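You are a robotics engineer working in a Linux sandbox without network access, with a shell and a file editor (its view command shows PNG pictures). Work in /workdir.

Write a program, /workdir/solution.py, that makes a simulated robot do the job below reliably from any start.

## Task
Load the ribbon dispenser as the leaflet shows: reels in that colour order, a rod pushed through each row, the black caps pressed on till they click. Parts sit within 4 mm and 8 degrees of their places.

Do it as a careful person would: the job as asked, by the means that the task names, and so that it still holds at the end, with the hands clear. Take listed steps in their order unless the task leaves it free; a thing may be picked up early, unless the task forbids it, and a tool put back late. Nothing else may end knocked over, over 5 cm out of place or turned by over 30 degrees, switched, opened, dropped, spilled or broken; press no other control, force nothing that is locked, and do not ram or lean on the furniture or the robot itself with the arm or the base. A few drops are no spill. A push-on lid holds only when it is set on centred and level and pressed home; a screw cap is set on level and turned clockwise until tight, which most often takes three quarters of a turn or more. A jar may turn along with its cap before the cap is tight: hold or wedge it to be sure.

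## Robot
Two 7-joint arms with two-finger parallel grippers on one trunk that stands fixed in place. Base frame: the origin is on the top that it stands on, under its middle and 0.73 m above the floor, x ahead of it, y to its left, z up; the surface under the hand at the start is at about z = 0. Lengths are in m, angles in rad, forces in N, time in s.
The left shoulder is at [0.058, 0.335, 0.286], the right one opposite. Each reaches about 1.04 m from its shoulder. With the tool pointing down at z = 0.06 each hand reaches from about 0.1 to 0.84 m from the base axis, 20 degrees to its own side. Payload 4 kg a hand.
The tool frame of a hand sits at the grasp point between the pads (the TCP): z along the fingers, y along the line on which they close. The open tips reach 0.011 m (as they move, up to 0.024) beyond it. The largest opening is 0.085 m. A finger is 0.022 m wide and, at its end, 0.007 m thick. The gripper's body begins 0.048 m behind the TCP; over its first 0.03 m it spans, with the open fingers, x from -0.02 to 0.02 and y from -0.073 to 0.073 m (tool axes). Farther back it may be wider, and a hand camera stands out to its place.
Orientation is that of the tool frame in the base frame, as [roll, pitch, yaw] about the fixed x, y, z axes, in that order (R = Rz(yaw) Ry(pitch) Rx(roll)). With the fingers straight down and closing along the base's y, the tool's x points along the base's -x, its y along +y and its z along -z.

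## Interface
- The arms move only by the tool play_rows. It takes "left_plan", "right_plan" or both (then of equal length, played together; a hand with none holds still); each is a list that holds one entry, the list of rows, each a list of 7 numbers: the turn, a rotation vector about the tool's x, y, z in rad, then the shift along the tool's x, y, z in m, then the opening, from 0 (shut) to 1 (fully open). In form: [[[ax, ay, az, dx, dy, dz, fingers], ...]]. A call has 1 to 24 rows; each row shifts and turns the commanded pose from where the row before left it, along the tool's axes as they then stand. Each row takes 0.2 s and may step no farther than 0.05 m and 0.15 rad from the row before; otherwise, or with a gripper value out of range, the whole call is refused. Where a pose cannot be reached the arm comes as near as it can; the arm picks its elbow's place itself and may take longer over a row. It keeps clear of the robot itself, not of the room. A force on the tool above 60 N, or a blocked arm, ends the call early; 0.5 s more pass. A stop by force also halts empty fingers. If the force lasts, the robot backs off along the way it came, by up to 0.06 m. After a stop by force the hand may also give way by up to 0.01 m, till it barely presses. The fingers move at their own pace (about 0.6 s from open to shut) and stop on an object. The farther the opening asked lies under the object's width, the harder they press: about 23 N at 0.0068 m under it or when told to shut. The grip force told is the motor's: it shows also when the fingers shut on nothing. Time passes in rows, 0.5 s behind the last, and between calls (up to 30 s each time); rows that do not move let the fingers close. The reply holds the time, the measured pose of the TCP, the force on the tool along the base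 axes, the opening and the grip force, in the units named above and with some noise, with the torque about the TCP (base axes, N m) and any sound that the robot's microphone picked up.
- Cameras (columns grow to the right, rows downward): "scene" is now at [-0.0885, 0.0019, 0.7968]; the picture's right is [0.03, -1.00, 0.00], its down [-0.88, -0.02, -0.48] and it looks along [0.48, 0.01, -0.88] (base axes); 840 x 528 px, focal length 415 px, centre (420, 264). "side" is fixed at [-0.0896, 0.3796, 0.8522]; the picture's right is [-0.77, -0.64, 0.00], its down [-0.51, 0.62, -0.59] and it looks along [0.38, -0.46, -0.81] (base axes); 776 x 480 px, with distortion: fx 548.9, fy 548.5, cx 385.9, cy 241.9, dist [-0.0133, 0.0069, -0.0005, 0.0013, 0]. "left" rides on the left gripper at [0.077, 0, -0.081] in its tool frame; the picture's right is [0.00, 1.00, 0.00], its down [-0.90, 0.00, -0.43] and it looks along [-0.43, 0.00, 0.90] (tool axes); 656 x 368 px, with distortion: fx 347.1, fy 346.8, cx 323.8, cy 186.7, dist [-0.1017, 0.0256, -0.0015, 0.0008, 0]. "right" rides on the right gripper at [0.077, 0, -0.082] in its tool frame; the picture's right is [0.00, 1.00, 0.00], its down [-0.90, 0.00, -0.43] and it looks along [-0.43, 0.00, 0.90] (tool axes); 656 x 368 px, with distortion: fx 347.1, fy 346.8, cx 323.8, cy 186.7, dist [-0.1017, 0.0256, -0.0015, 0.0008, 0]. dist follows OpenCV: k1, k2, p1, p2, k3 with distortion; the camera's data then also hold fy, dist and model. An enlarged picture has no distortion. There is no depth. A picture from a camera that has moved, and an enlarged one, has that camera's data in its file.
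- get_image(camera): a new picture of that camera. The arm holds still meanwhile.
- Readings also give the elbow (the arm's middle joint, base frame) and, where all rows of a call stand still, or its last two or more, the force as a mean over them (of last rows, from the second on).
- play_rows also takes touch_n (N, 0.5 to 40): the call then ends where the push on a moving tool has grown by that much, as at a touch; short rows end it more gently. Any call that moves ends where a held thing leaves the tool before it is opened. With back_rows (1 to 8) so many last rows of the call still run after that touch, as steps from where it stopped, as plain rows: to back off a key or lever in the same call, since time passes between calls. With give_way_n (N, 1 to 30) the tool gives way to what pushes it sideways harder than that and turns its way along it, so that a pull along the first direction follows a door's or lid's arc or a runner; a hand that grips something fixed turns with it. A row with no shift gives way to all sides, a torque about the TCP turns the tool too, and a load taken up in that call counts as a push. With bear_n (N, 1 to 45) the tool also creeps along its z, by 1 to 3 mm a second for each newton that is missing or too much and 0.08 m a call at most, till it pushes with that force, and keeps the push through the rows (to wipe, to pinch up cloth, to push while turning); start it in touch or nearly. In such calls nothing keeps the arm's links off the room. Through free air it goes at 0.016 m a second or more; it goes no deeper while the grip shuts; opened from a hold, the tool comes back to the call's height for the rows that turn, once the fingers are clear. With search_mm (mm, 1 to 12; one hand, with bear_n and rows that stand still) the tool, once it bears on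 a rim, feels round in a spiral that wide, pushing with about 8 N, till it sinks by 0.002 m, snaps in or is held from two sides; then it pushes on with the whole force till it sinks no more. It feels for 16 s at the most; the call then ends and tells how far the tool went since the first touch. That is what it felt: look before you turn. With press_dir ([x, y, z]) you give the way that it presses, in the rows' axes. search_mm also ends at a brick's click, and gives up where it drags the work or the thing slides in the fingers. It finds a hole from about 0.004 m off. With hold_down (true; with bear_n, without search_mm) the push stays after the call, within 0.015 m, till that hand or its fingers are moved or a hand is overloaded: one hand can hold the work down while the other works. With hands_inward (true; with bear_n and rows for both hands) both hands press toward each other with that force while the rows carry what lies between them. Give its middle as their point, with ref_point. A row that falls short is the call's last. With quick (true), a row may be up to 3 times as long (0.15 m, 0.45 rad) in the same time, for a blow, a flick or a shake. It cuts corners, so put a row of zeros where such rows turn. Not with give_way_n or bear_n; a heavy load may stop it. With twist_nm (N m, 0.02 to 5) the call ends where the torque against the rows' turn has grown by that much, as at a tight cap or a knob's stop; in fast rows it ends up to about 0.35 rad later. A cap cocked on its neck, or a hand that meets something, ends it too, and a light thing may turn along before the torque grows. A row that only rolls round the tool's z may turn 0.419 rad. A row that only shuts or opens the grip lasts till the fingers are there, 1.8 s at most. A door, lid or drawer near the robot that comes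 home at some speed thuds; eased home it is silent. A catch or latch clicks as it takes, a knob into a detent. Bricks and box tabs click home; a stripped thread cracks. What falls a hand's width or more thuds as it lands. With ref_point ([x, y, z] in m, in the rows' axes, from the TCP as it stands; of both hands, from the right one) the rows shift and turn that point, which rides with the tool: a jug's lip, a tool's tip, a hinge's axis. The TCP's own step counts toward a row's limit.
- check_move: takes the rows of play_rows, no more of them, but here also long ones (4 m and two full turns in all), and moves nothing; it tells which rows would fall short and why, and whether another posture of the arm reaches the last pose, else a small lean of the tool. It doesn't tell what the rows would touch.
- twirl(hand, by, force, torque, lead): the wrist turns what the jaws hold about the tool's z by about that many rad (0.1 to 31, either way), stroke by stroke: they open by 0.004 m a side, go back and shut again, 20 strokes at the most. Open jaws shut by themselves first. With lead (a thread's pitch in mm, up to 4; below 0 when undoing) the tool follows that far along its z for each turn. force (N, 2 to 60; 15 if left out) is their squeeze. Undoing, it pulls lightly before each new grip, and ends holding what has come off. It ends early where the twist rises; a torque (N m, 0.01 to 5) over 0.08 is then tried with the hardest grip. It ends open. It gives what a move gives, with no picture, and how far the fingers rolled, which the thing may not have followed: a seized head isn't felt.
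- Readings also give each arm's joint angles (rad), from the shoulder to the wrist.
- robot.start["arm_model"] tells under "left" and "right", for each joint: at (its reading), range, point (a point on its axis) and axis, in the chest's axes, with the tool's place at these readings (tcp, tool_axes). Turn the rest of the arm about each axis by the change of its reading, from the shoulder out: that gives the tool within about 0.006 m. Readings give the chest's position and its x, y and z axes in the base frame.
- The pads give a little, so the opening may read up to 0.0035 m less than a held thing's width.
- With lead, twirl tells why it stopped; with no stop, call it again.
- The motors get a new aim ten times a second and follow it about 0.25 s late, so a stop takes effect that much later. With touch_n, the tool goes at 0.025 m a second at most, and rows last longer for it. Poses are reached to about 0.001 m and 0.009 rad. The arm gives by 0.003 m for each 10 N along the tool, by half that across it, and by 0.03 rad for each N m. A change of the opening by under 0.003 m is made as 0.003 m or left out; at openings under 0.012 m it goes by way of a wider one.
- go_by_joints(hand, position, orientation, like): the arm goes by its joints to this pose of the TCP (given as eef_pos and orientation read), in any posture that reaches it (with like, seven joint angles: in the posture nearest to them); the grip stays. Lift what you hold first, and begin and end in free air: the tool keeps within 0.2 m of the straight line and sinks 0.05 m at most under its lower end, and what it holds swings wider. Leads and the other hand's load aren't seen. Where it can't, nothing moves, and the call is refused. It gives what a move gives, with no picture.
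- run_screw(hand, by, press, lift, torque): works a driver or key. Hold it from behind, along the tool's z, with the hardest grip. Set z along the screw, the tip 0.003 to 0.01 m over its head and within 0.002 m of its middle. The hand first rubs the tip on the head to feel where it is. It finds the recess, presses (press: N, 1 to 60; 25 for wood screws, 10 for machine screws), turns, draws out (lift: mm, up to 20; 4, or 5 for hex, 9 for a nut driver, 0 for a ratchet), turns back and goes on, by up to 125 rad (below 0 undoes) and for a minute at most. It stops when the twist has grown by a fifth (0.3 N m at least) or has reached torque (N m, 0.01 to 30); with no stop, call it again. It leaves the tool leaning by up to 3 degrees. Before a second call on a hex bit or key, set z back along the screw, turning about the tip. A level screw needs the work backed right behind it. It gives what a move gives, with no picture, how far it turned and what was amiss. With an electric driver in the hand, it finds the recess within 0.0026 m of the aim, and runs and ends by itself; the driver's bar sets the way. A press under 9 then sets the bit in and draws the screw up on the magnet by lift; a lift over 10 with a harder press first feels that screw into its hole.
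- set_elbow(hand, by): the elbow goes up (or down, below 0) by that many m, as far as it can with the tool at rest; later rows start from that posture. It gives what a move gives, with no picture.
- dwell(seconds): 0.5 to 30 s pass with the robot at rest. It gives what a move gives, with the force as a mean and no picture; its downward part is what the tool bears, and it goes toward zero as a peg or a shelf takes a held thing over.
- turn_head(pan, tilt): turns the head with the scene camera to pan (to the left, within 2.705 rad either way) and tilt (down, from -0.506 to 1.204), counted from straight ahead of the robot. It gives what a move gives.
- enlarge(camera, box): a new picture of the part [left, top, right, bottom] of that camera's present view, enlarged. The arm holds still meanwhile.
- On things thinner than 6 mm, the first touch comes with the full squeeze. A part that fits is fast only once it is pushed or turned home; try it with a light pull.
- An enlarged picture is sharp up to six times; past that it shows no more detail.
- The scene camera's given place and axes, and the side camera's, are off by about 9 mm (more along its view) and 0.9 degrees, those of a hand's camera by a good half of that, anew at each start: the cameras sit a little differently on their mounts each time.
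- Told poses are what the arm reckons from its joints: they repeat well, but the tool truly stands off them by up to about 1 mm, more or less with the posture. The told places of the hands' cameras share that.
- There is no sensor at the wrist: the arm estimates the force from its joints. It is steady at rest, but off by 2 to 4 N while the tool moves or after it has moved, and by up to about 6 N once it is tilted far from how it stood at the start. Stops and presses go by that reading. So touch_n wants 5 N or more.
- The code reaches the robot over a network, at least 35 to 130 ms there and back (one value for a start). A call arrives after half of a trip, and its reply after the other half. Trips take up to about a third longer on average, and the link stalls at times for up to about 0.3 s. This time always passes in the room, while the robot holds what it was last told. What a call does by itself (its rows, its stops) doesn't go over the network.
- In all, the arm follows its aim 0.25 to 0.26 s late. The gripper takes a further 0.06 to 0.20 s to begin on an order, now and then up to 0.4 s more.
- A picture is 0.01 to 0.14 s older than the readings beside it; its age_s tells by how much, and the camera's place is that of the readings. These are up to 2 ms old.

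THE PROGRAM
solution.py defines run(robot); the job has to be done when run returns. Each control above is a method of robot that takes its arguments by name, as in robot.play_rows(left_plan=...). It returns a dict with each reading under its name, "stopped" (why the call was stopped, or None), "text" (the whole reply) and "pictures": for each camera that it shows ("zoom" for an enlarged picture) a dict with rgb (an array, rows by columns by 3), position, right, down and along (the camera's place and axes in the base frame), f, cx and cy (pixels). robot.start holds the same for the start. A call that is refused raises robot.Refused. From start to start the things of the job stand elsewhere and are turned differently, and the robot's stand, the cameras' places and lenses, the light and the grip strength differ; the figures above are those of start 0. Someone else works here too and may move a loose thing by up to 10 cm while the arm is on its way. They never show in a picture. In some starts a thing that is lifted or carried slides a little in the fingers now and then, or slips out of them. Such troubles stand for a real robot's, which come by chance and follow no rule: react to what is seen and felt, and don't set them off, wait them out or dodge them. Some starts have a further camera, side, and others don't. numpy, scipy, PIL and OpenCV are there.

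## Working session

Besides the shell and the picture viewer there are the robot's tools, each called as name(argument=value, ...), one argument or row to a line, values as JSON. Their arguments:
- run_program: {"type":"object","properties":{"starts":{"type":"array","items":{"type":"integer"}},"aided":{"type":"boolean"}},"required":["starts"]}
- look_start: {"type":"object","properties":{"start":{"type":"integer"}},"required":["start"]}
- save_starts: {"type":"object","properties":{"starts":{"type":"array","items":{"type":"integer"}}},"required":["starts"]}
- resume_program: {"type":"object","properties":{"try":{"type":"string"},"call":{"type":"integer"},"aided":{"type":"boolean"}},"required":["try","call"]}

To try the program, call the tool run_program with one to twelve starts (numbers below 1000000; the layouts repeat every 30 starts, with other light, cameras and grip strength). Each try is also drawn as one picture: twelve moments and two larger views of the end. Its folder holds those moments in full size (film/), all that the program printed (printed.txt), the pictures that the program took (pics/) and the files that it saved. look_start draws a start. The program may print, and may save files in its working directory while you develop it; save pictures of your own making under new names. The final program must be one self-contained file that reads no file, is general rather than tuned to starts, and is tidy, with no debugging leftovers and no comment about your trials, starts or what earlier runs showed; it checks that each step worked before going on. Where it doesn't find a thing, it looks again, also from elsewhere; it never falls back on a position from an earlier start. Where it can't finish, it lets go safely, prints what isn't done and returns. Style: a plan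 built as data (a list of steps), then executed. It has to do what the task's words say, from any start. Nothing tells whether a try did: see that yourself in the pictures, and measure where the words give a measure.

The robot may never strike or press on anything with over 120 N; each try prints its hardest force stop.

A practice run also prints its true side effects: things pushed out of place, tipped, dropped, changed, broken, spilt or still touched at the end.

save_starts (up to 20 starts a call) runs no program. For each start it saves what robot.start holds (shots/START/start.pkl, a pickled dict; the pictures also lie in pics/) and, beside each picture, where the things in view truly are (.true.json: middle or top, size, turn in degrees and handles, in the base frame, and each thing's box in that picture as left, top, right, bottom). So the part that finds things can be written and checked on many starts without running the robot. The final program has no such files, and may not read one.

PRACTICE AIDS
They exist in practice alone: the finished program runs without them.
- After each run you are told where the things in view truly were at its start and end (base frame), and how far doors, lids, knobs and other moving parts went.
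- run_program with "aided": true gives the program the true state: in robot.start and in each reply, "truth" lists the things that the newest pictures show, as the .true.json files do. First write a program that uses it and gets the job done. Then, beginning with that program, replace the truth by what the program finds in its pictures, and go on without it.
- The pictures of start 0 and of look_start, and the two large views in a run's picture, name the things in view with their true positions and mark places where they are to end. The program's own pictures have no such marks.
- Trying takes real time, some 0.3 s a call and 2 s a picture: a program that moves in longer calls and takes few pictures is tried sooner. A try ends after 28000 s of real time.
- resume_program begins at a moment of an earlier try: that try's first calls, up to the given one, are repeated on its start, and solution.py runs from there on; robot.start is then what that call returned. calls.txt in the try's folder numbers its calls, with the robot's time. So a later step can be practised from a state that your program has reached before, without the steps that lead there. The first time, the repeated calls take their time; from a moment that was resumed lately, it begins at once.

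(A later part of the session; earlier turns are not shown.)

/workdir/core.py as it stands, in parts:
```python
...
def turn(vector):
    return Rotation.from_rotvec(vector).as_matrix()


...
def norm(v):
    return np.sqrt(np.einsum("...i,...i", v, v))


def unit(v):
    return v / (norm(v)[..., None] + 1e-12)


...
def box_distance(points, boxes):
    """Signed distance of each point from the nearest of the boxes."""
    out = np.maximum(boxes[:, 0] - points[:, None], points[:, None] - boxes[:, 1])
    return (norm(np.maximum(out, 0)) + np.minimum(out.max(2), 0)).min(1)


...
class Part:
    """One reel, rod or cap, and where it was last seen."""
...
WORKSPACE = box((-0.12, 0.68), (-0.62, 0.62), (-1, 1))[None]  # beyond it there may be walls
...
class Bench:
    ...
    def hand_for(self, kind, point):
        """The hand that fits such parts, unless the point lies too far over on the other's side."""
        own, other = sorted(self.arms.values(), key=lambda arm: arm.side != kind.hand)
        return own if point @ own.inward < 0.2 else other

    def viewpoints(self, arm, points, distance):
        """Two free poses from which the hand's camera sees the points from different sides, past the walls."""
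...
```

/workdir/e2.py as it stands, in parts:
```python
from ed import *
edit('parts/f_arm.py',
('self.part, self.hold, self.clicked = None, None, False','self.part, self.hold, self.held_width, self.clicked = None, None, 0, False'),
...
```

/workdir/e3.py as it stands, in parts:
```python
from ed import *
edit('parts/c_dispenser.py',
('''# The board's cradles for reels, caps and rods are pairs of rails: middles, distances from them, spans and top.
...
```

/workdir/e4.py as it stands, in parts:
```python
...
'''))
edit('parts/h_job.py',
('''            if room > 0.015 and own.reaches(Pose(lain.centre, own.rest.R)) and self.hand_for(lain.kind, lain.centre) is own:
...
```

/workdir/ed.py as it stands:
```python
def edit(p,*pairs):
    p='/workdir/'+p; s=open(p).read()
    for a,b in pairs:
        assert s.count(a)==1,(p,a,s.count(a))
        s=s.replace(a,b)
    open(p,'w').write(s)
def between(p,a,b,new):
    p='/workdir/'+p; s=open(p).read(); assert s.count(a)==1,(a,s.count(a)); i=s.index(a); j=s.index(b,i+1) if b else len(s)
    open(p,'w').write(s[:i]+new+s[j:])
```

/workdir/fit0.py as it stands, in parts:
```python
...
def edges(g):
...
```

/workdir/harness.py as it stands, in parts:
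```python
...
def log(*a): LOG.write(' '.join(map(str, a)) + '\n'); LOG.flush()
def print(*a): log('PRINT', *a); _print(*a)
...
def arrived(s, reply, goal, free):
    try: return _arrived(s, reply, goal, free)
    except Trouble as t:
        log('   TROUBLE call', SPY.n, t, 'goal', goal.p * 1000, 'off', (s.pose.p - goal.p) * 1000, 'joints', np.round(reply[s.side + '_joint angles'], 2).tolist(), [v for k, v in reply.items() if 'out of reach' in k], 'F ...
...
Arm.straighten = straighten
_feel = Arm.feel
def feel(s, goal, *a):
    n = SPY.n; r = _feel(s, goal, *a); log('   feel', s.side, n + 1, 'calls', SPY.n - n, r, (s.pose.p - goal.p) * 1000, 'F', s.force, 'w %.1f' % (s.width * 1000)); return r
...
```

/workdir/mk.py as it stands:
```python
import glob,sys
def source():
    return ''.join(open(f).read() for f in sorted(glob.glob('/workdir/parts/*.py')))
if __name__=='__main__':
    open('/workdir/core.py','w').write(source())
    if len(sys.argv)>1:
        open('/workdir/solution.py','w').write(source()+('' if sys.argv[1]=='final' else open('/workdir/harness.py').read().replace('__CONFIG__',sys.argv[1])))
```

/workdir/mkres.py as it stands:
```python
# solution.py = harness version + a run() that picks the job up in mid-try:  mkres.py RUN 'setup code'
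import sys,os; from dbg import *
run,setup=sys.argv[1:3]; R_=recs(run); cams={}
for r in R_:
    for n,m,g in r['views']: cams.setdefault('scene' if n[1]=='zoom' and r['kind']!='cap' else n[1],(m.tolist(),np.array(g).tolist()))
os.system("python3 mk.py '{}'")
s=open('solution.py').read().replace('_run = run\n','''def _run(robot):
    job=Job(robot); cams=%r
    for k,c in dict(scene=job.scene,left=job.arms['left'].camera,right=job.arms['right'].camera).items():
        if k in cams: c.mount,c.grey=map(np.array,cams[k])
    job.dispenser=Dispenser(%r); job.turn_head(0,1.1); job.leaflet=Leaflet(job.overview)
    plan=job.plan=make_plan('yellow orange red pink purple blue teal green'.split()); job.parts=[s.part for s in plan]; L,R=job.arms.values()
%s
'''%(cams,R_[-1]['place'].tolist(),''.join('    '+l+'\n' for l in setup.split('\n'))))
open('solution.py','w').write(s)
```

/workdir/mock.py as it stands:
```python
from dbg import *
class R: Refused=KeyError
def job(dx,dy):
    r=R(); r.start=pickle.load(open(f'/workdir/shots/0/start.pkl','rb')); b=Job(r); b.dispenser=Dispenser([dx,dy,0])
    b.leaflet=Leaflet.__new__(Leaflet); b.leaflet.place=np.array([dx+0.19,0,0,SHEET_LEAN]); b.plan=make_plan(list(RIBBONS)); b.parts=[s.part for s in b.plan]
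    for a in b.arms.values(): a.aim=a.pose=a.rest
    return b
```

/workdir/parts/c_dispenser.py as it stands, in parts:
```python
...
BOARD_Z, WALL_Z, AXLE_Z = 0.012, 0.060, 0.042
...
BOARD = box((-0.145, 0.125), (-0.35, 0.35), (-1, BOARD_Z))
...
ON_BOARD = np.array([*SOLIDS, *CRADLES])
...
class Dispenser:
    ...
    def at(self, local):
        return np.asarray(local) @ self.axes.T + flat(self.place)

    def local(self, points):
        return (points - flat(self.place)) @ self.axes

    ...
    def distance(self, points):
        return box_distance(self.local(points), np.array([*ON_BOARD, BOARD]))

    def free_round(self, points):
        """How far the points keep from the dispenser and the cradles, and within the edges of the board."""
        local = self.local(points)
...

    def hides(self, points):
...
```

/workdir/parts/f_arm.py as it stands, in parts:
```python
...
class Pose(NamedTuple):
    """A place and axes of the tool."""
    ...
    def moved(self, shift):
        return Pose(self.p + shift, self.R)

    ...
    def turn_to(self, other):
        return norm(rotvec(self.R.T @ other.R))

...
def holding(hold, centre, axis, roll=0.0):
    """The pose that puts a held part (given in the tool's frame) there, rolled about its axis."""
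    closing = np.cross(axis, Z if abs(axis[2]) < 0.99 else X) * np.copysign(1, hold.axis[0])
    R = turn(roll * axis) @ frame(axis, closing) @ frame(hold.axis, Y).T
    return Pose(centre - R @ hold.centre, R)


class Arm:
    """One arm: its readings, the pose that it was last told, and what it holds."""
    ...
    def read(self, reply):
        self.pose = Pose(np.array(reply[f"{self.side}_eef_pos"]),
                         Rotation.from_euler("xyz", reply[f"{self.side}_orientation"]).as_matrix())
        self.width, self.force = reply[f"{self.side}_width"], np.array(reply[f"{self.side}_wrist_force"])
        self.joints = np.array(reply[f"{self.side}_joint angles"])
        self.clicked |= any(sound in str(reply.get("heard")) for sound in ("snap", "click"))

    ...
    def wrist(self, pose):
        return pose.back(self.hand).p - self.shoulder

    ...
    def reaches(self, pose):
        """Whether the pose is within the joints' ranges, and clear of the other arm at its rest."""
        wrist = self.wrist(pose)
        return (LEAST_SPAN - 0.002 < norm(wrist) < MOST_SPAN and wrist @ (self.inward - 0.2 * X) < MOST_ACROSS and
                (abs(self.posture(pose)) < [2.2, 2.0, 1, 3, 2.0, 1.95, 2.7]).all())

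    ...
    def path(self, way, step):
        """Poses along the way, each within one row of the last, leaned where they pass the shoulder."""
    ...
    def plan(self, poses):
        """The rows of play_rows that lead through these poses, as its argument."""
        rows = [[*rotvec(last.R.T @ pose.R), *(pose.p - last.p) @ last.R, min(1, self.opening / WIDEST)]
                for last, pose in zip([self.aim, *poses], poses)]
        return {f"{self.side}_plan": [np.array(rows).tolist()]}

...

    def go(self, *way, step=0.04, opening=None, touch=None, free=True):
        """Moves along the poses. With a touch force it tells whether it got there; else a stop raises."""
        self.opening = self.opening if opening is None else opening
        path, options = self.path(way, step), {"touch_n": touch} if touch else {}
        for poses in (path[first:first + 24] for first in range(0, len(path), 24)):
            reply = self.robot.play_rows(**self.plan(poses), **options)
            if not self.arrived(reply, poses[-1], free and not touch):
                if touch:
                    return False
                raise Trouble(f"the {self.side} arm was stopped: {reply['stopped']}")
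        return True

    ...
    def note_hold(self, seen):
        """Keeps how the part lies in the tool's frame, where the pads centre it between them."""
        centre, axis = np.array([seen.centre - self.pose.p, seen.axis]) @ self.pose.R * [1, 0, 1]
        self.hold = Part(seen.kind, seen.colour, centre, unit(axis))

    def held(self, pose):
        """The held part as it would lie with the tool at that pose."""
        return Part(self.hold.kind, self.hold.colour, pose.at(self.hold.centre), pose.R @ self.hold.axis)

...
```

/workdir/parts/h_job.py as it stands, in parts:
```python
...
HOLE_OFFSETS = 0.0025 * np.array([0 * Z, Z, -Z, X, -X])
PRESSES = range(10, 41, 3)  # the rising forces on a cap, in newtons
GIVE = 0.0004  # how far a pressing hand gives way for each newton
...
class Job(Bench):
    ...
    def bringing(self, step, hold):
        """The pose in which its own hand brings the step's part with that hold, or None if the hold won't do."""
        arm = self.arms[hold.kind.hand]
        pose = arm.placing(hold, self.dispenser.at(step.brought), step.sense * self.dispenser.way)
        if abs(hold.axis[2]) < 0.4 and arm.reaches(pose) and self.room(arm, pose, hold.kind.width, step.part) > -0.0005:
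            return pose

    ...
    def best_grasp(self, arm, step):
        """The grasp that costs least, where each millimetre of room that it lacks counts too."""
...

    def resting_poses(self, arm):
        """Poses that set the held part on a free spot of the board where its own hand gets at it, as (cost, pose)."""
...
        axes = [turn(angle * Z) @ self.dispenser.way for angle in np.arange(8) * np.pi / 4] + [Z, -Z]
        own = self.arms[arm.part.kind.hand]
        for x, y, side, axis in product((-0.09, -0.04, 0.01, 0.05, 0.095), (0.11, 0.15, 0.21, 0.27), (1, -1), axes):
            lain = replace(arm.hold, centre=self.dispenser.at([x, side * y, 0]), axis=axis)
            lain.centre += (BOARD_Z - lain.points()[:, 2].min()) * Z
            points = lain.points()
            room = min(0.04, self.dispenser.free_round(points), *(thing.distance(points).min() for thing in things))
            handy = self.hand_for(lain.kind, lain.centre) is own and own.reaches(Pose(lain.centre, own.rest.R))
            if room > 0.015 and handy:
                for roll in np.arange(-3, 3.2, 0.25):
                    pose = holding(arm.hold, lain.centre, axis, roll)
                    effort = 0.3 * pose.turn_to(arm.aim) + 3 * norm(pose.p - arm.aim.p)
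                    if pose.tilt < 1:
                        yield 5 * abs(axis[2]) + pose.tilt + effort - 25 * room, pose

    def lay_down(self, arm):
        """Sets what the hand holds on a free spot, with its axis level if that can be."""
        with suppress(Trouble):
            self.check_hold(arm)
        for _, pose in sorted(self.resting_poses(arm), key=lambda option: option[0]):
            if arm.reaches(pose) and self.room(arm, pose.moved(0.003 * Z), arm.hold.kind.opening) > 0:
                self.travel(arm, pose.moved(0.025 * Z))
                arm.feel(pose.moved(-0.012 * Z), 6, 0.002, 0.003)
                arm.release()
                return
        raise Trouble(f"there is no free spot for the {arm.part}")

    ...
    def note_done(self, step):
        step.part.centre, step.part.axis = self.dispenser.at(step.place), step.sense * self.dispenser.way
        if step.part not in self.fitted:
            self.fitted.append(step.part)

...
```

resume_program(
  try="035_start250",
  call=66,
)

```text
start 250: the program ran to its end; ended at 134 s after 5 calls; force stops 0; side effects: rb yellow is still touched; picture: runs/036_start250/film.png
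truly, at the start (base frame, m): green ribbon reel middle [0.292, 0.196, 0.036], turned 0.0 degrees; teal ribbon reel middle [0.387, 0.04, 0.036], turned 0.0 degrees; blue ribbon reel middle [0.292, 0.092, 0.036], turned 0.0 degrees; purple ribbon reel middle [0.387, 0.144, 0.036], turned 0.0 degrees; wooden rod middle [0.253, -0.337, 0.027], turned -157.0 degrees; pink ribbon reel middle [0.292, 0.144, 0.036], turned 0.0 degrees; red ribbon reel middle [0.387, 0.196, 0.036], turned 0.0 degrees; orange ribbon reel middle [0.292, 0.04, 0.036], turned 0.0 degrees; yellow ribbon reel middle [0.387, 0.092, 0.036], turned 0.0 degrees; wooden rod middle [0.211, -0.338, 0.027], turned -157.0 degrees; black end cap middle [0.222, 0.004, 0.022], turned 0.0 degrees; black end cap middle [0.222, 0.059, 0.022], turned 0.0 degrees; ribbon leaflet middle [0.598, -0.057, 0.133], turned -85.0 degrees; ribbon dispenser middle [0.335, -0.12, 0.036], turned -90.0 degrees; ribbon work board middle [0.325, -0.12, 0.013], turned -90.0 degrees
truly, at the end (base frame, m): green ribbon reel middle [0.292, 0.196, 0.036], turned 0.0 degrees; teal ribbon reel middle [0.387, 0.04, 0.036], turned 0.0 degrees; blue ribbon reel middle [0.292, 0.092, 0.036], turned 0.0 degrees; purple ribbon reel middle [0.387, 0.144, 0.036], turned 0.0 degrees; wooden rod middle [0.253, -0.338, 0.027], turned -170.0 degrees; pink ribbon reel middle [0.292, 0.144, 0.036], turned 0.0 degrees; red ribbon reel middle [0.387, 0.196, 0.036], turned 0.0 degrees; orange ribbon reel middle [0.292, 0.04, 0.036], turned 0.0 degrees; yellow ribbon reel middle [0.37, -0.108, 0.104], turned -65.0 degrees; wooden rod middle [0.211, -0.338, 0.027], turned -170.0 degrees; black end cap middle [0.222, 0.004, 0.022], turned 0.0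 degrees; black end cap middle [0.222, 0.059, 0.022], turned 0.0 degrees; ribbon dispenser middle [0.335, -0.12, 0.036], turned -90.0 degrees; ribbon work board middle [0.325, -0.12, 0.013], turned -90.0 degrees; ribbon leaflet middle [0.598, -0.057, 0.133], turned -85.0 degrees
Traceback (most recent call last):
  File "solution.py", line 1765, in run
    try: _run(SPY)
         ~~~~^^^^^
  File "solution.py", line 1752, in _run
    L.go=go; job.lay_down(L)
             ~~~~~~~~~~~~^^^
  File "solution.py", line 1391, in lay_down
    raise Trouble(f"there is no free spot for the {arm.part}")
<run_path>.Trouble: there is no free spot for the yellow reel
```

```bash
cd /workdir && grep -v 'shows_done\|   fit\|sightings' runs/036*/log.txt | cut -c1-200 | head -14
```

```text
 tcp [371.6 -97.8 113.3] elbow [391.9 350.1 542.9] [-0.04, 0.92, -0.94, 1.96, 0.09, 0.19, 1.12] ideal [0.57, 0.67, 0.0, 1.98, -1.4, 0.69, 2.4]
   check_hold [5] yellow reel score 0.61 at [ 369.4 -108.   103.7] axis [-0.01, 0.02, 1.0] 
PRINT Traceback (most recent call last):
  File "solution.py", line 1765, in run
    try: _run(SPY)
         ~~~~^^^^^
  File "solution.py", line 1752, in _run
    L.go=go; job.lay_down(L)
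             ~~~~~~~~~~~~^^^
  File "solution.py", line 1391, in lay_down
    raise Trouble(f"there is no free spot for the {arm.part}")
<run_path>.Trouble: there is no free spot for the yellow reel

END calls 5 t 122.0 real 19
```

```bash
cd /workdir && python3 mkres.py 035_start250 'L.opening=0
def show(r,t=""): log(t,"tcp",L.pose.p*1000,"elbow",np.array(r["left_elbow"])*1000,np.round(L.joints,2).tolist(),"ideal",np.round(L.posture(L.pose),2).tolist(),r["time"])
def go(goal):
    path=L.path(L.unwound(L.aim,goal),0.03)
    for i in range(0,len(path),12):
        r=robot.play_rows(**L.plan(path[i:i+12])); L.arrived(r,path[i:i+12][-1],True); show(r,i)
def lift():
    r=robot.set_elbow(hand="left",by=0.3); L.read(r); show(r,"set"); log(r["text"][:150].split("left_eef")[0],r["stopped"])
lift()
g=Pose(np.array([0.345,0.0,0.13]),turn(-0.8*X)@L.rest.R); go(g); lift(); go(g.moved(-0.03*Z)); go(g.moved(0.1*Y)); lift(); go(Pose(g.p,L.rest.R)); go(g.moved(0.05*Y))'
```

```text
(no output)
```

resume_program(
  try="035_start250",
  call=66,
)

```text
start 250: the program ran to its end; ended at 141 s after 10 calls; force stops 0; side effects: rb yellow is still touched; picture: runs/037_start250/film.png
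truly, at the start (base frame, m): green ribbon reel middle [0.292, 0.196, 0.036], turned 0.0 degrees; teal ribbon reel middle [0.387, 0.04, 0.036], turned 0.0 degrees; blue ribbon reel middle [0.292, 0.092, 0.036], turned 0.0 degrees; purple ribbon reel middle [0.387, 0.144, 0.036], turned 0.0 degrees; wooden rod middle [0.253, -0.337, 0.027], turned -157.0 degrees; pink ribbon reel middle [0.292, 0.144, 0.036], turned 0.0 degrees; red ribbon reel middle [0.387, 0.196, 0.036], turned 0.0 degrees; orange ribbon reel middle [0.292, 0.04, 0.036], turned 0.0 degrees; yellow ribbon reel middle [0.387, 0.092, 0.036], turned 0.0 degrees; wooden rod middle [0.211, -0.338, 0.027], turned -157.0 degrees; black end cap middle [0.222, 0.004, 0.022], turned 0.0 degrees; black end cap middle [0.222, 0.059, 0.022], turned 0.0 degrees; ribbon leaflet middle [0.598, -0.057, 0.133], turned -85.0 degrees; ribbon dispenser middle [0.335, -0.12, 0.036], turned -90.0 degrees; ribbon work board middle [0.325, -0.12, 0.013], turned -90.0 degrees
truly, at the end (base frame, m): green ribbon reel middle [0.292, 0.196, 0.036], turned 0.0 degrees; teal ribbon reel middle [0.387, 0.04, 0.036], turned 0.0 degrees; blue ribbon reel middle [0.292, 0.092, 0.036], turned 0.0 degrees; purple ribbon reel middle [0.387, 0.144, 0.036], turned 0.0 degrees; wooden rod middle [0.253, -0.338, 0.027], turned -170.0 degrees; pink ribbon reel middle [0.292, 0.144, 0.036], turned 0.0 degrees; red ribbon reel middle [0.387, 0.196, 0.036], turned 0.0 degrees; orange ribbon reel middle [0.292, 0.04, 0.036], turned 0.0 degrees; yellow ribbon reel middle [0.346, 0.039, 0.121], turned -56.0 degrees; wooden rod middle [0.211, -0.338, 0.027], turned -170.0 degrees; black end cap middle [0.222, 0.004, 0.022], turned 0.0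 degrees; black end cap middle [0.222, 0.059, 0.022], turned 0.0 degrees; ribbon dispenser middle [0.335, -0.12, 0.036], turned -90.0 degrees; ribbon work board middle [0.325, -0.12, 0.013], turned -90.0 degrees; ribbon leaflet middle [0.598, -0.057, 0.133], turned -85.0 degrees
```

```bash
cd /workdir && grep -v 'shows_done\|   fit\|sightings' runs/037*/log.txt | cut -c1-200 | head -24
```

```text
set tcp [371.2 -98.3 112.8] elbow [314.  242.1 610.1] [0.35, 0.7, -0.3, 1.97, -1.27, 0.52, 2.33] ideal [0.57, 0.67, 0.0, 1.98, -1.4, 0.69, 2.4] 126.0
time: 126.0
 None
0 tcp [344.5  -0.5 129.5] elbow [285.  311.1 641.1] [0.11, 0.57, -0.34, 2.31, -1.65, 0.56, 2.78] ideal [0.36, 0.54, 0.0, 2.32, -1.65, 0.74, 2.75] 128.7
set tcp [344.7  -0.5 129.3] elbow [269.  271.  646.1] [0.3, 0.55, -0.08, 2.32, -1.65, 0.7, 2.76] ideal [0.36, 0.54, 0.0, 2.32, -1.65, 0.74, 2.75] 130.0
time: 130.0
 None
0 tcp [344.8  -0.6  99.6] elbow [300.  257.9 623.9] [0.31, 0.64, -0.07, 2.33, -1.77, 0.71, 2.92] ideal [0.36, 0.63, 0.0, 2.33, -1.77, 0.75, 2.91] 132.4
0 tcp [345.3 100.2 129.2] elbow [271.  323.  649.9] [0.06, 0.52, 0.05, 2.38, -1.36, 0.85, 2.81] ideal [0.03, 0.53, 0.0, 2.37, -1.36, 0.82, 2.8] 134.8
set tcp [345.2  99.7 128.9] elbow [270.9 322.  650.1] [0.06, 0.52, 0.05, 2.38, -1.36, 0.85, 2.81] ideal [0.03, 0.53, 0.0, 2.37, -1.36, 0.82, 2.8] 135.7
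time: 135.7
 None
0 tcp [345.1  -0.9 130.3] elbow [122.8 105.  636. ] [1.33, 0.58, 0.69, 1.82, -0.46, 0.91, 1.15] ideal [0.86, 0.51, 0.0, 1.8, 0.0, 0.83, 0.71] 138.3
0 tcp [345.6  50.2 129.7] elbow [274.  319.9 648.1] [0.07, 0.54, -0.17, 2.36, -1.51, 0.7, 2.79] ideal [0.2, 0.53, 0.0, 2.36, -1.53, 0.78, 2.79] 141.0
END calls 10 t 141.0 real 10
```

```bash
cd /workdir && cat > e5.py <<'E'
from ed import *
edit('parts/f_arm.py',
('''        self.joints = np.array(reply[f"{self.side}_joint angles"])
''','''        self.joints, self.elbow = np.array(reply[f"{self.side}_joint angles"]), np.array(reply[f"{self.side}_elbow"])
'''),
('''    def go(self, *way''','''    def mind_elbow(self):
        """Raises an elbow that has swung out to the side, where it might meet the room."""
        if abs((self.elbow - self.shoulder) @ unit(np.cross(Z, self.wrist(self.pose)))) > 0.1:
            self.arrived(self.robot.set_elbow(hand=self.side, by=0.3), self.aim, False)

    def go(self, *way'''),
('''        for poses in (path[first:first + 24] for first in range(0, len(path), 24)):
''','''        count = 24 if touch else 12
        for poses in (path[first:first + count] for first in range(0, len(path), count)):
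            if free and not touch and self.pose.p[2] > 0.07:
                self.mind_elbow()
'''))
edit('parts/c_dispenser.py',
('''"""How far the points keep from the dispenser and the cradles, and within the edges of the board."""''',
 '''"""How far the points keep from the dispenser and the cradles, and to one side of the board's edges."""'''),
('''        return min(box_distance(local, ON_BOARD).min(), -box_distance(local - 0.5 * Z, BOARD[None]).max())
''','''        beyond = box_distance(local - 0.5 * Z, BOARD[None])
        return min(box_distance(local, ON_BOARD).min(), max(beyond.min(), -beyond.max()))
'''))
between('parts/h_job.py','    def resting_poses(','    def lay_down(','''    def resting_poses(self, arm):
        """Poses that set the held part on a free spot where its own hand gets at it, as (cost, pose)."""
        things = [part for part in self.parts if part is not arm.part and part.centre is not None]
        axes = [turn(angle * Z) @ self.dispenser.way for angle in np.arange(8) * np.pi / 4] + [Z, -Z]
        own = self.arms[arm.part.kind.hand]
        for (x, y), side, axis in product(RESTING_SPOTS, (1, -1), axes):
            lain = replace(arm.hold, centre=self.dispenser.at([x, side * y, 0]), axis=axis)
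            lain.centre += (BOARD_Z * (y < BOARD[1, 1]) - lain.points()[:, 2].min()) * Z
            points = lain.points()
            room = min(0.04, self.dispenser.free_round(points), *(thing.distance(points).min() for thing in things))
            handy = self.hand_for(lain.kind, lain.centre) is own and own.reaches(Pose(lain.centre, own.rest.R))
            if room > 0.012 and handy and box_distance(points, WORKSPACE).max() < -0.08:
                for roll in np.arange(-3, 3.2, 0.25):
                    pose = holding(arm.hold, lain.centre, axis, roll)
                    effort = 0.3 * pose.turn_to(arm.aim) + 3 * norm(pose.p - arm.aim.p)
                    if pose.tilt < 1:
                        yield 5 * abs(axis[2]) + pose.tilt + effort - 25 * room, pose

''')
edit('parts/h_job.py',
('''PRESSES = ''','''RESTING_SPOTS = list(product((-0.09, -0.04, 0.01, 0.05, 0.095), (0.11, 0.15, 0.21, 0.27, 0.41, 0.47)))
PRESSES = '''))
edit('harness.py',("_feel = Arm.feel\n","""_mind = Arm.mind_elbow
def mind(s):
    n, e = SPY.n, s.elbow; _mind(s)
    if SPY.n > n or abs(e[1]) > 0.5: log('   ELBOW call', SPY.n, s.side, e * 1000, s.elbow * 1000)
Arm.mind_elbow = mind
_feel = Arm.feel
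"""))
E
python3 e5.py && python3 mk.py && cat > t30.py <<'E'
from mock import *
import time,sys
def chain(b,s,arm,hold):
    out=[]
    for k in range(5):
        arm.part,arm.hold=s.part,hold
        if b.bringing(s,hold) is not None and arm.side==s.part.kind.hand: arm.part=None; return out+['ok']
        for c,p in sorted(b.resting_poses(arm),key=lambda o:o[0]):
            if arm.reaches(p) and b.room(arm,p.moved(0.003*Z),s.part.kind.opening)>0: break
        else: arm.part=None; return out+['NOSPOT']
        h=arm.held(p); s.part.centre,s.part.axis=h.centre,h.axis; arm.part=None; out.append('%d,%d%s'%(*b.dispenser.local(h.centre)[:2]*1000,'^'*(abs(h.axis[2])>.5)))
        arm=b.hand_for(s.part.kind,h.centre)
        if len(b.viewpoints(arm,s.part.points(),.16+1.1*s.part.kind.reach))<2: out.append('NOVIEW')
        try: g=b.best_grasp(arm,s)
        except Trouble: return out+['NOGRASP']
        arm.pose=arm.aim=g; arm.note_hold(s.part); hold=arm.hold
    arm.part=None; return out+['LOOP']
for dx,dy in eval(sys.argv[1]):
  for k in (0,3,7,10):
    line=[dx,dy,k]
    for pitch in (0.62,0.78,0.93,1.2):
      b=job(dx,dy); D=b.dispenser
      for p,(i,j) in zip(b.parts,((1,1),(0,0),(1,3),(0,2),(1,2),(0,1),(1,0),(0,3))): p.centre=D.at([(-.043,.052)[i],.16+.052*j,.036]); p.axis=-Y
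      for p,x in zip(b.parts[8:10],(-.082,-.124)): p.centre=D.at([x,-.218,.027]); p.axis=Y
      for p,y in zip(b.parts[10:],(.124,.179)): p.centre=D.at([-.113,y,.022]); p.axis=-Y
      for s in b.plan[:k]: b.note_done(s)
      s=b.plan[k]; ax=np.array([np.cos(pitch),0,-np.sin(pitch)]); arm=b.arms['left']; arm.aim=Pose(D.at([0,.05,.11]),arm.rest.R)
      line+=['|',*chain(b,s,arm,Part(s.part.kind,s.part.colour,s.part.kind.depth*Z-0.005*ax,ax))]
    print(*line,flush=True)
E
(python3 t30.py '((.285,-.12),(.335,-.12),(.285,-.07),(.335,-.07))' > o1.txt 2>&1 & python3 t30.py '((.285,-.02),(.335,-.02),(.335,.03),(.335,.08))' > o2.txt 2>&1; wait); cat o1.txt o2.txt | cut -c1-150
```

```text
Traceback (most recent call last):
  File "/workdir/t30.py", line 28, in <module>
    line+=['|',*chain(b,s,arm,Part(s.part.kind,s.part.colour,s.part.kind.depth*Z-0.005*ax,ax))]
                ~~~~~^^^^^^^^^^^^^^^^^^^^^^^^^^^^^^^^^^^^^^^^^^^^^^^^^^^^^^^^^^^^^^^^^^^^^^^^^
  File "/workdir/t30.py", line 11, in chain
    h=arm.held(p); s.part.centre,s.part.axis=h.centre,h.axis; arm.part=None; out.append('%d,%d%s'%(*b.dispenser.local(h.centre)[:2]*1000,'^'*(abs(h.ax
                                                                                                                                         ~~~^^~~~~~~~~
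TypeError: can't multiply sequence by non-int of type 'numpy.bool'
Traceback (most recent call last):
  File "/workdir/t30.py", line 28, in <module>
    line+=['|',*chain(b,s,arm,Part(s.part.kind,s.part.colour,s.part.kind.depth*Z-0.005*ax,ax))]
                ~~~~~^^^^^^^^^^^^^^^^^^^^^^^^^^^^^^^^^^^^^^^^^^^^^^^^^^^^^^^^^^^^^^^^^^^^^^^^^
  File "/workdir/t30.py", line 11, in chain
    h=arm.held(p); s.part.centre,s.part.axis=h.centre,h.axis; arm.part=None; out.append('%d,%d%s'%(*b.dispenser.local(h.centre)[:2]*1000,'^'*(abs(h.ax
                                                                                                                                         ~~~^^~~~~~~~~
TypeError: can't multiply sequence by non-int of type 'numpy.bool'
```

```bash
cd /workdir && cat t30.py && wc -l parts/*.py && cat mk.py
```

```text
from mock import *
import time,sys
def chain(b,s,arm,hold):
    out=[]
    for k in range(5):
        arm.part,arm.hold=s.part,hold
        if b.bringing(s,hold) is not None and arm.side==s.part.kind.hand: arm.part=None; return out+['ok']
        for c,p in sorted(b.resting_poses(arm),key=lambda o:o[0]):
            if arm.reaches(p) and b.room(arm,p.moved(0.003*Z),s.part.kind.opening)>0: break
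        else: arm.part=None; return out+['NOSPOT']
        h=arm.held(p); s.part.centre,s.part.axis=h.centre,h.axis; arm.part=None; out.append('%d,%d%s'%(*b.dispenser.local(h.centre)[:2]*1000,'^'*(abs(h.axis[2])>.5)))
        arm=b.hand_for(s.part.kind,h.centre)
        if len(b.viewpoints(arm,s.part.points(),.16+1.1*s.part.kind.reach))<2: out.append('NOVIEW')
        try: g=b.best_grasp(arm,s)
        except Trouble: return out+['NOGRASP']
        arm.pose=arm.aim=g; arm.note_hold(s.part); hold=arm.hold
    arm.part=None; return out+['LOOP']
for dx,dy in eval(sys.argv[1]):
  for k in (0,3,7,10):
    line=[dx,dy,k]
    for pitch in (0.62,0.78,0.93,1.2):
      b=job(dx,dy); D=b.dispenser
      for p,(i,j) in zip(b.parts,((1,1),(0,0),(1,3),(0,2),(1,2),(0,1),(1,0),(0,3))): p.centre=D.at([(-.043,.052)[i],.16+.052*j,.036]); p.axis=-Y
      for p,x in zip(b.parts[8:10],(-.082,-.124)): p.centre=D.at([x,-.218,.027]); p.axis=Y
      for p,y in zip(b.parts[10:],(.124,.179)): p.centre=D.at([-.113,y,.022]); p.axis=-Y
      for s in b.plan[:k]: b.note_done(s)
      s=b.plan[k]; ax=np.array([np.cos(pitch),0,-np.sin(pitch)]); arm=b.arms['left']; arm.aim=Pose(D.at([0,.05,.11]),arm.rest.R)
      line+=['|',*chain(b,s,arm,Part(s.part.kind,s.part.colour,s.part.kind.depth*Z-0.005*ax,ax))]
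    print(*line,flush=True)
   90 parts/a_base.py
  167 parts/b_view.py
  147 parts/c_dispenser.py
  211 parts/d_parts.py
   61 parts/e_leaflet.py
  270 parts/f_arm.py
  281 parts/g_bench.py
  423 parts/h_job.py
 1650 total
import glob,sys
def source():
    return ''.join(open(f).read() for f in sorted(glob.glob('/workdir/parts/*.py')))
if __name__=='__main__':
    open('/workdir/core.py','w').write(source())
    if len(sys.argv)>1:
        open('/workdir/solution.py','w').write(source()+('' if sys.argv[1]=='final' else open('/workdir/harness.py').read().replace('__CONFIG__',sys.argv[1])))
```

```bash
cd /workdir && cat parts/a_base.py parts/f_arm.py
```

```text
"""Load the ribbon dispenser: reels in the leaflet's order, two rods, two caps.

Lengths are in metres and angles in radians. The dispenser's frame has its origin on the
table under its middle, x away from the robot and y along the rods, from head to cap.
"""
from contextlib import suppress
from dataclasses import dataclass, field, replace
from functools import cache, partial
from itertools import product, zip_longest
from typing import Callable, NamedTuple

import cv2
import numpy as np
from scipy.optimize import linear_sum_assignment
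from scipy.spatial.transform import Rotation

X, Y, Z = np.eye(3)
RANDOM = np.random.default_rng(0)


class Trouble(Exception):
    """An action did not come out as meant; the step may be tried again."""


# ---------------------------------------------------------------- geometry

def turn(vector):
    return Rotation.from_rotvec(vector).as_matrix()


def rotvec(matrix):
    return Rotation.from_matrix(matrix).as_rotvec()


def norm(v):
    return np.sqrt(np.einsum("...i,...i", v, v))


def unit(v):
    return v / (norm(v)[..., None] + 1e-12)


def flat(v):
    return v * [1, 1, 0]


def heading(angle):
    return np.array([np.cos(angle), np.sin(angle), 0.0])


def angle_between(a, b):
    return np.arccos(np.clip(unit(a) @ unit(b), -1, 1))


def angle_about(axis, a, b):
    return np.arctan2(np.cross(a, b) @ axis, a @ b)


def frame(x, z=-Z):
    """Axes with this x, and z as near to the given one as it can be."""
    x = unit(x)
    z = unit(z - (z @ x) * x)
    return np.column_stack([x, np.cross(z, x), z])


def swing(a, b):
    """The shortest rotation that takes direction a to direction b."""
    return turn(unit(np.cross(a, b)) * angle_between(a, b))


def box(x, y, z):
    return np.sort([x, y, z], axis=1).T


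def box_distance(points, boxes):
    """Signed distance of each point from the nearest of the boxes."""
    out = np.maximum(boxes[:, 0] - points[:, None], points[:, None] - boxes[:, 1])
    return (norm(np.maximum(out, 0)) + np.minimum(out.max(2), 0)).min(1)


def hidden(points, eye, boxes):
    """Which of the points a box hides from the eye."""
    ray = eye - points + 1e-9
    start = points + 0.0008 * unit(ray)
    near = (boxes[:, 0] + 1e-4 - start[:, None]) / ray[:, None]
    far = (boxes[:, 1] - 1e-4 - start[:, None]) / ray[:, None]
    enter, leave = np.minimum(near, far).max(2), np.maximum(near, far).min(2)
    return ((leave > np.maximum(enter, 0)) & (enter < 1)).any(1)


# ---------------------------------------------------------------- the arms

WIDEST = 0.085
LEAST_SPAN, MOST_SPAN, MOST_ACROSS = 0.258, 0.70, 0.5  # from a shoulder to its wrist
CAMERA_SEAT, CAMERA_WAY = np.array([0.077, 0, -0.081]), np.array([-0.43, 0, 0.90])


class Pose(NamedTuple):
    """A place and axes of the tool."""
    p: np.ndarray
    R: np.ndarray

    def at(self, local):
        return self.p + local @ self.R.T

    def moved(self, shift):
        return Pose(self.p + shift, self.R)

    def back(self, distance):
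        return self.moved(-distance * self.R[:, 2])

    def raised(self, height):
        return self.moved(max(0, height - self.p[2]) * Z)

    def turned(self, vector, pivot):
        return Pose(pivot + turn(vector) @ (self.p - pivot), turn(vector) @ self.R)

    def toward(self, other, share):
        return Pose(self.p + share * (other.p - self.p), self.R @ turn(share * rotvec(self.R.T @ other.R)))

    def turn_to(self, other):
        return norm(rotvec(self.R.T @ other.R))

    @property
    def tilt(self):
        return angle_between(self.R[:, 2], -Z)


def finger_reach(opening):
    """How far the finger tips stand beyond the TCP."""
    return 0.024 - 0.057 * (1 - np.sqrt(1 - (opening / 0.114 - 0.103) ** 2))


@cache
def hand_points(opening):
    """Points all over the pads, finger links, body, wrist and camera, in the tool's frame."""
    tip, gap = finger_reach(opening), opening / 2
    blocks = [((-0.011, 0.011), (gap, gap + 0.007), (tip - 0.037, tip), 0.008),
              ((-0.0135, 0.0135), (gap, gap + 0.025), (-0.048, tip - 0.037), 0.014),
              ((-0.02, 0.02), (0, 0.073), (-0.078, -0.048), 0.02),
              ((-0.04, 0.04), (0, 0.045), (-0.33, -0.085), 0.045),
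              ((0.045, 0.1), (0, 0.025), (-0.115, -0.068), 0.028)]
    half = np.array([point for *spans, cell in blocks for point in
                     product(*(np.linspace(a, b, int(np.ceil((b - a) / cell)) + 1) for a, b in spans))])
    return np.concatenate([half, half * [1, -1, 1]])


def holding(hold, centre, axis, roll=0.0):
    """The pose that puts a held part (given in the tool's frame) there, rolled about its axis."""
    closing = np.cross(axis, Z if abs(axis[2]) < 0.99 else X) * np.copysign(1, hold.axis[0])
    R = turn(roll * axis) @ frame(axis, closing) @ frame(hold.axis, Y).T
    return Pose(centre - R @ hold.centre, R)


class Arm:
    """One arm: its readings, the pose that it was last told, and what it holds."""

    def __init__(self, robot, side):
        self.robot, self.side, self.camera = robot, side, Camera(side)
        self.inward = -Y if side == "left" else Y
        self.rest = Pose(np.array([0.36, 0, 0.36]) - 0.4 * self.inward, frame(self.inward))
        model = robot.start["arm_model"][side]
        points, axes = np.array(model["point"]), np.array(model["axis"])
        self.shoulder = np.array([*points[0, :2], points[1, 2]]) + robot.start["chest position"]
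        links = np.diff([points[1], points[3], points[5], model["tcp"]], axis=0)
        self.upper, self.lower, self.hand = norm(links)
        self.roll_signs = np.sign((axes[::2] * [Z, *links]).sum(1))
        self.part, self.hold, self.held_width, self.clicked = None, None, 0, False
        self.read(robot.start)
        self.aim, self.opening = self.pose, self.width

    def read(self, reply):
        self.pose = Pose(np.array(reply[f"{self.side}_eef_pos"]),
                         Rotation.from_euler("xyz", reply[f"{self.side}_orientation"]).as_matrix())
        self.width, self.force = reply[f"{self.side}_width"], np.array(reply[f"{self.side}_wrist_force"])
        self.joints, self.elbow = np.array(reply[f"{self.side}_joint angles"]), np.array(reply[f"{self.side}_elbow"])
        self.clicked |= any(sound in str(reply.get("heard")) for sound in ("snap", "click"))

    def look(self):
        return View(self.robot.get_image(camera=self.side)["pictures"][self.side], self.camera)

    def wrist(self, pose):
        return pose.back(self.hand).p - self.shoulder

    def posture(self, pose):
        """The joint angles that reach the pose with the elbow straight up."""
        wrist, tool = self.wrist(pose), pose.R[:, 2]
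        across = unit(np.cross(Z, wrist))
        elbow = np.arccos(np.clip((wrist @ wrist - self.upper ** 2 - self.lower ** 2)
                                  / (2 * self.upper * self.lower), -1, 1))
        lift = angle_between(Z, wrist) - np.arctan2(self.lower * np.sin(elbow), self.upper + self.lower * np.cos(elbow))
        forearm = turn((lift + elbow) * across) @ Z
        hinge = unit(np.cross(forearm, tool))
        rolls = self.roll_signs * [angle_about(Z, Y, across), 0, angle_about(forearm, across, hinge),
                                   angle_about(tool, hinge, -pose.R[:, 1])]
        return np.insert(rolls, [1, 2, 3], [lift, elbow, angle_between(forearm, tool)])

    def reaches(self, pose):
        """Whether the pose is within the joints' ranges, and clear of the other arm at its rest."""
        wrist = self.wrist(pose)
        return (LEAST_SPAN - 0.002 < norm(wrist) < MOST_SPAN and wrist @ (self.inward - 0.2 * X) < MOST_ACROSS and
                (abs(self.posture(pose)) < [2.2, 2.0, 1, 3, 2.0, 1.95, 2.7]).all())

    @property
    def strayed(self):
        """Whether the arm has wandered far from the posture with the elbow up."""
        return abs(self.joints - self.posture(self.pose)).max() > 1.1

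    def leaned(self, pose, axis=Y, pivot=None, least=LEAST_SPAN):
        """The pose, leaned about the axis just so far that the wrist keeps clear of the shoulder."""
        axis = axis * np.sign(np.cross(axis, -pose.R[:, 2]) @ (pose.p - self.shoulder + 0.1 * X))
        for angle in np.arange(0, 0.9, 0.01):
            leaned = pose.turned(angle * axis, pose.p if pivot is None else pivot)
            if norm(self.wrist(leaned)) >= least:
                break
        return leaned

    def unwound(self, start, end):
        """Poses from start to end, turning the long way round if that keeps the last joint within its range."""
        def way(twist):
            plain = Pose(end.p, end.R @ turn(-twist * Z))
            return [Pose(p, R @ turn(share * twist * Z)) for share in np.linspace(0, 1, 9)
                    for p, R in [start.toward(plain, share)]]

        def strain(poses):
            return max(2.8, *abs(np.unwrap([self.posture(self.leaned(pose))[6] for pose in poses])))

        return min(map(way, (0, 3, -3)), key=strain)

    def path(self, way, step):
        """Poses along the way, each within one row of the last, leaned where they pass the shoulder."""
        poses = [self.aim]
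        for start, end in zip([self.aim, *way], way):
            count = int(max(norm(end.p - start.p) / step, start.turn_to(end) / 0.125) + 0.999) or 1
            for k in range(1, count + 1):
                last, pose = poses[-1], start.toward(end, k / count)
                pose = pose if end is way[-1] and k == count else self.leaned(pose, least=LEAST_SPAN - 0.006)
                pieces = int(last.turn_to(pose) / 0.135) + 1
                poses += [last.toward(pose, (piece + 1) / pieces) for piece in range(pieces)]
        return poses[1:]

    def plan(self, poses):
        """The rows of play_rows that lead through these poses, as its argument."""
        rows = [[*rotvec(last.R.T @ pose.R), *(pose.p - last.p) @ last.R, min(1, self.opening / WIDEST)]
                for last, pose in zip([self.aim, *poses], poses)]
        return {f"{self.side}_plan": [np.array(rows).tolist()]}

    def check_grip(self):
        """Raises if the fingers have closed further on what they hold. Unless they shut, it hangs at their tips."""
        if self.part and self.width < self.held_width - 0.003:
            self.read(self.robot.dwell(seconds=1))
            if self.width < 0.003:
                raise Trouble(f"the {self.let_be()} slipped out of the fingers")
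            self.held_width, self.hold.centre = self.width, self.hold.centre + 0.01 * Z
            raise Trouble(f"the {self.part} has slid in the fingers")

    def arrived(self, reply, goal, free):
        """Takes in the reply to a move, and tells whether it ran to its end. Raises if it went wrong."""
        self.read(reply)
        short = norm(self.pose.p - goal.p) > (0.006 if free else 0.015) or self.pose.turn_to(goal) > 0.15
        if reply["stopped"] or "out of reach" in reply["text"] or short and norm(self.force) < 12:
            self.aim = self.pose
        else:
            self.aim = goal.toward(self.pose, 0.4 if free and not short else 0)
        self.check_grip()
        if short and not reply["stopped"]:
            raise Trouble(f"the {self.side} arm fell short of its aim")
        return not reply["stopped"]

    def mind_elbow(self):
        """Raises an elbow that has swung out to the side, where it might meet the room."""
        if abs((self.elbow - self.shoulder) @ unit(np.cross(Z, self.wrist(self.pose)))) > 0.1:
            self.arrived(self.robot.set_elbow(hand=self.side, by=0.3), self.aim, False)

    def go(self, *way, step=0.04, opening=None, touch=None, free=True):
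        """Moves along the poses. With a touch force it tells whether it got there; else a stop raises."""
        self.opening = self.opening if opening is None else opening
        path, options = self.path(way, step), {"touch_n": touch} if touch else {}
        count = 24 if touch else 12
        for poses in (path[first:first + count] for first in range(0, len(path), count)):
            if free and not touch and self.pose.p[2] > 0.07:
                self.mind_elbow()
            reply = self.robot.play_rows(**self.plan(poses), **options)
            if not self.arrived(reply, poses[-1], free and not touch):
                if touch:
                    return False
                raise Trouble(f"the {self.side} arm was stopped: {reply['stopped']}")
        return True

    def feel(self, goal, force, slack, step=0.005):
        """Feels its way straight to the goal, and tells whether it came within the slack of it.

        The force is only an estimate, so a touch counts once it has come twice at the same place.
        """
        way, left = unit(goal.p - self.aim.p), np.inf
        for _ in range(8):
            done = self.go(goal, step=step, touch=force)
            before, left = left, (goal.p - self.pose.p) @ way
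            if done or left < slack:
                return True
            if left > before - 0.0015:
                break
            self.go(goal.moved(-(left + 0.003) * way))
        return False

    def grip(self, opening):
        self.go(self.aim, opening=opening, free=False)

    def take(self, part):
        """Shuts the fingers on the part."""
        with suppress(Trouble):
            self.grip(0)
        if abs(self.width - part.kind.width + 0.001) > 0.0035 or norm(self.pose.p - self.aim.p) > 0.006:
            self.grip(min(WIDEST, max(part.kind.opening, self.width + 0.012)))
            raise Trouble(f"the fingers did not shut on the {part} as they should")
        self.part, self.held_width = part, self.width
        self.note_hold(part)

    def note_hold(self, seen):
        """Keeps how the part lies in the tool's frame, where the pads centre it between them."""
        centre, axis = np.array([seen.centre - self.pose.p, seen.axis]) @ self.pose.R * [1, 0, 1]
        self.hold = Part(seen.kind, seen.colour, centre, unit(axis))

    def held(self, pose):
        """The held part as it would lie with the tool at that pose."""
        return Part(self.hold.kind, self.hold.colour, pose.at(self.hold.centre), pose.R @ self.hold.axis)

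    def let_be(self):
        """Notes that the part is no longer held, and where it was left."""
        part, left = self.part, self.held(self.pose)
        part.centre, part.axis, self.part, self.hold = left.centre, left.axis, None, None
        return part

    def release(self):
        self.grip(self.let_be().kind.width + 0.011)

    def placing(self, hold, centre, axis):
        """The pose, as upright as can be, that puts a part there with that hold."""
        if hold.kind is REEL:
            axis = axis * np.copysign(1, (axis @ self.inward) * hold.axis[0])
        return self.leaned(holding(hold, centre, axis), axis, centre)

    def behind(self, point, way):
        """The pose in which the shut fingers push that way on the point.

        The left ones lie flat on it, which keeps a cap square. The right ones lean back to leave them room.
        """
        lean, overlap = (0, 0.009) if self.side == "left" else (0.365, 0.003)
        R = frame(way + lean * Z)
        return self.leaned(Pose(point - overlap * Z - R @ [0.011, 0, finger_reach(0)], R), way, point)

    def straighten(self):
        """Goes by its joints to the rest pose, in the posture from which the whole job is within reach."""
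        reply = self.robot.go_by_joints(hand=self.side, position=self.rest.p.tolist(),
                                        orientation=Rotation.from_matrix(self.rest.R).as_euler("xyz").tolist(),
                                        like=self.posture(self.rest).tolist())
        if not self.arrived(reply, self.rest, True):
            raise Trouble(f"the {self.side} arm was stopped: {reply['stopped']}")
```

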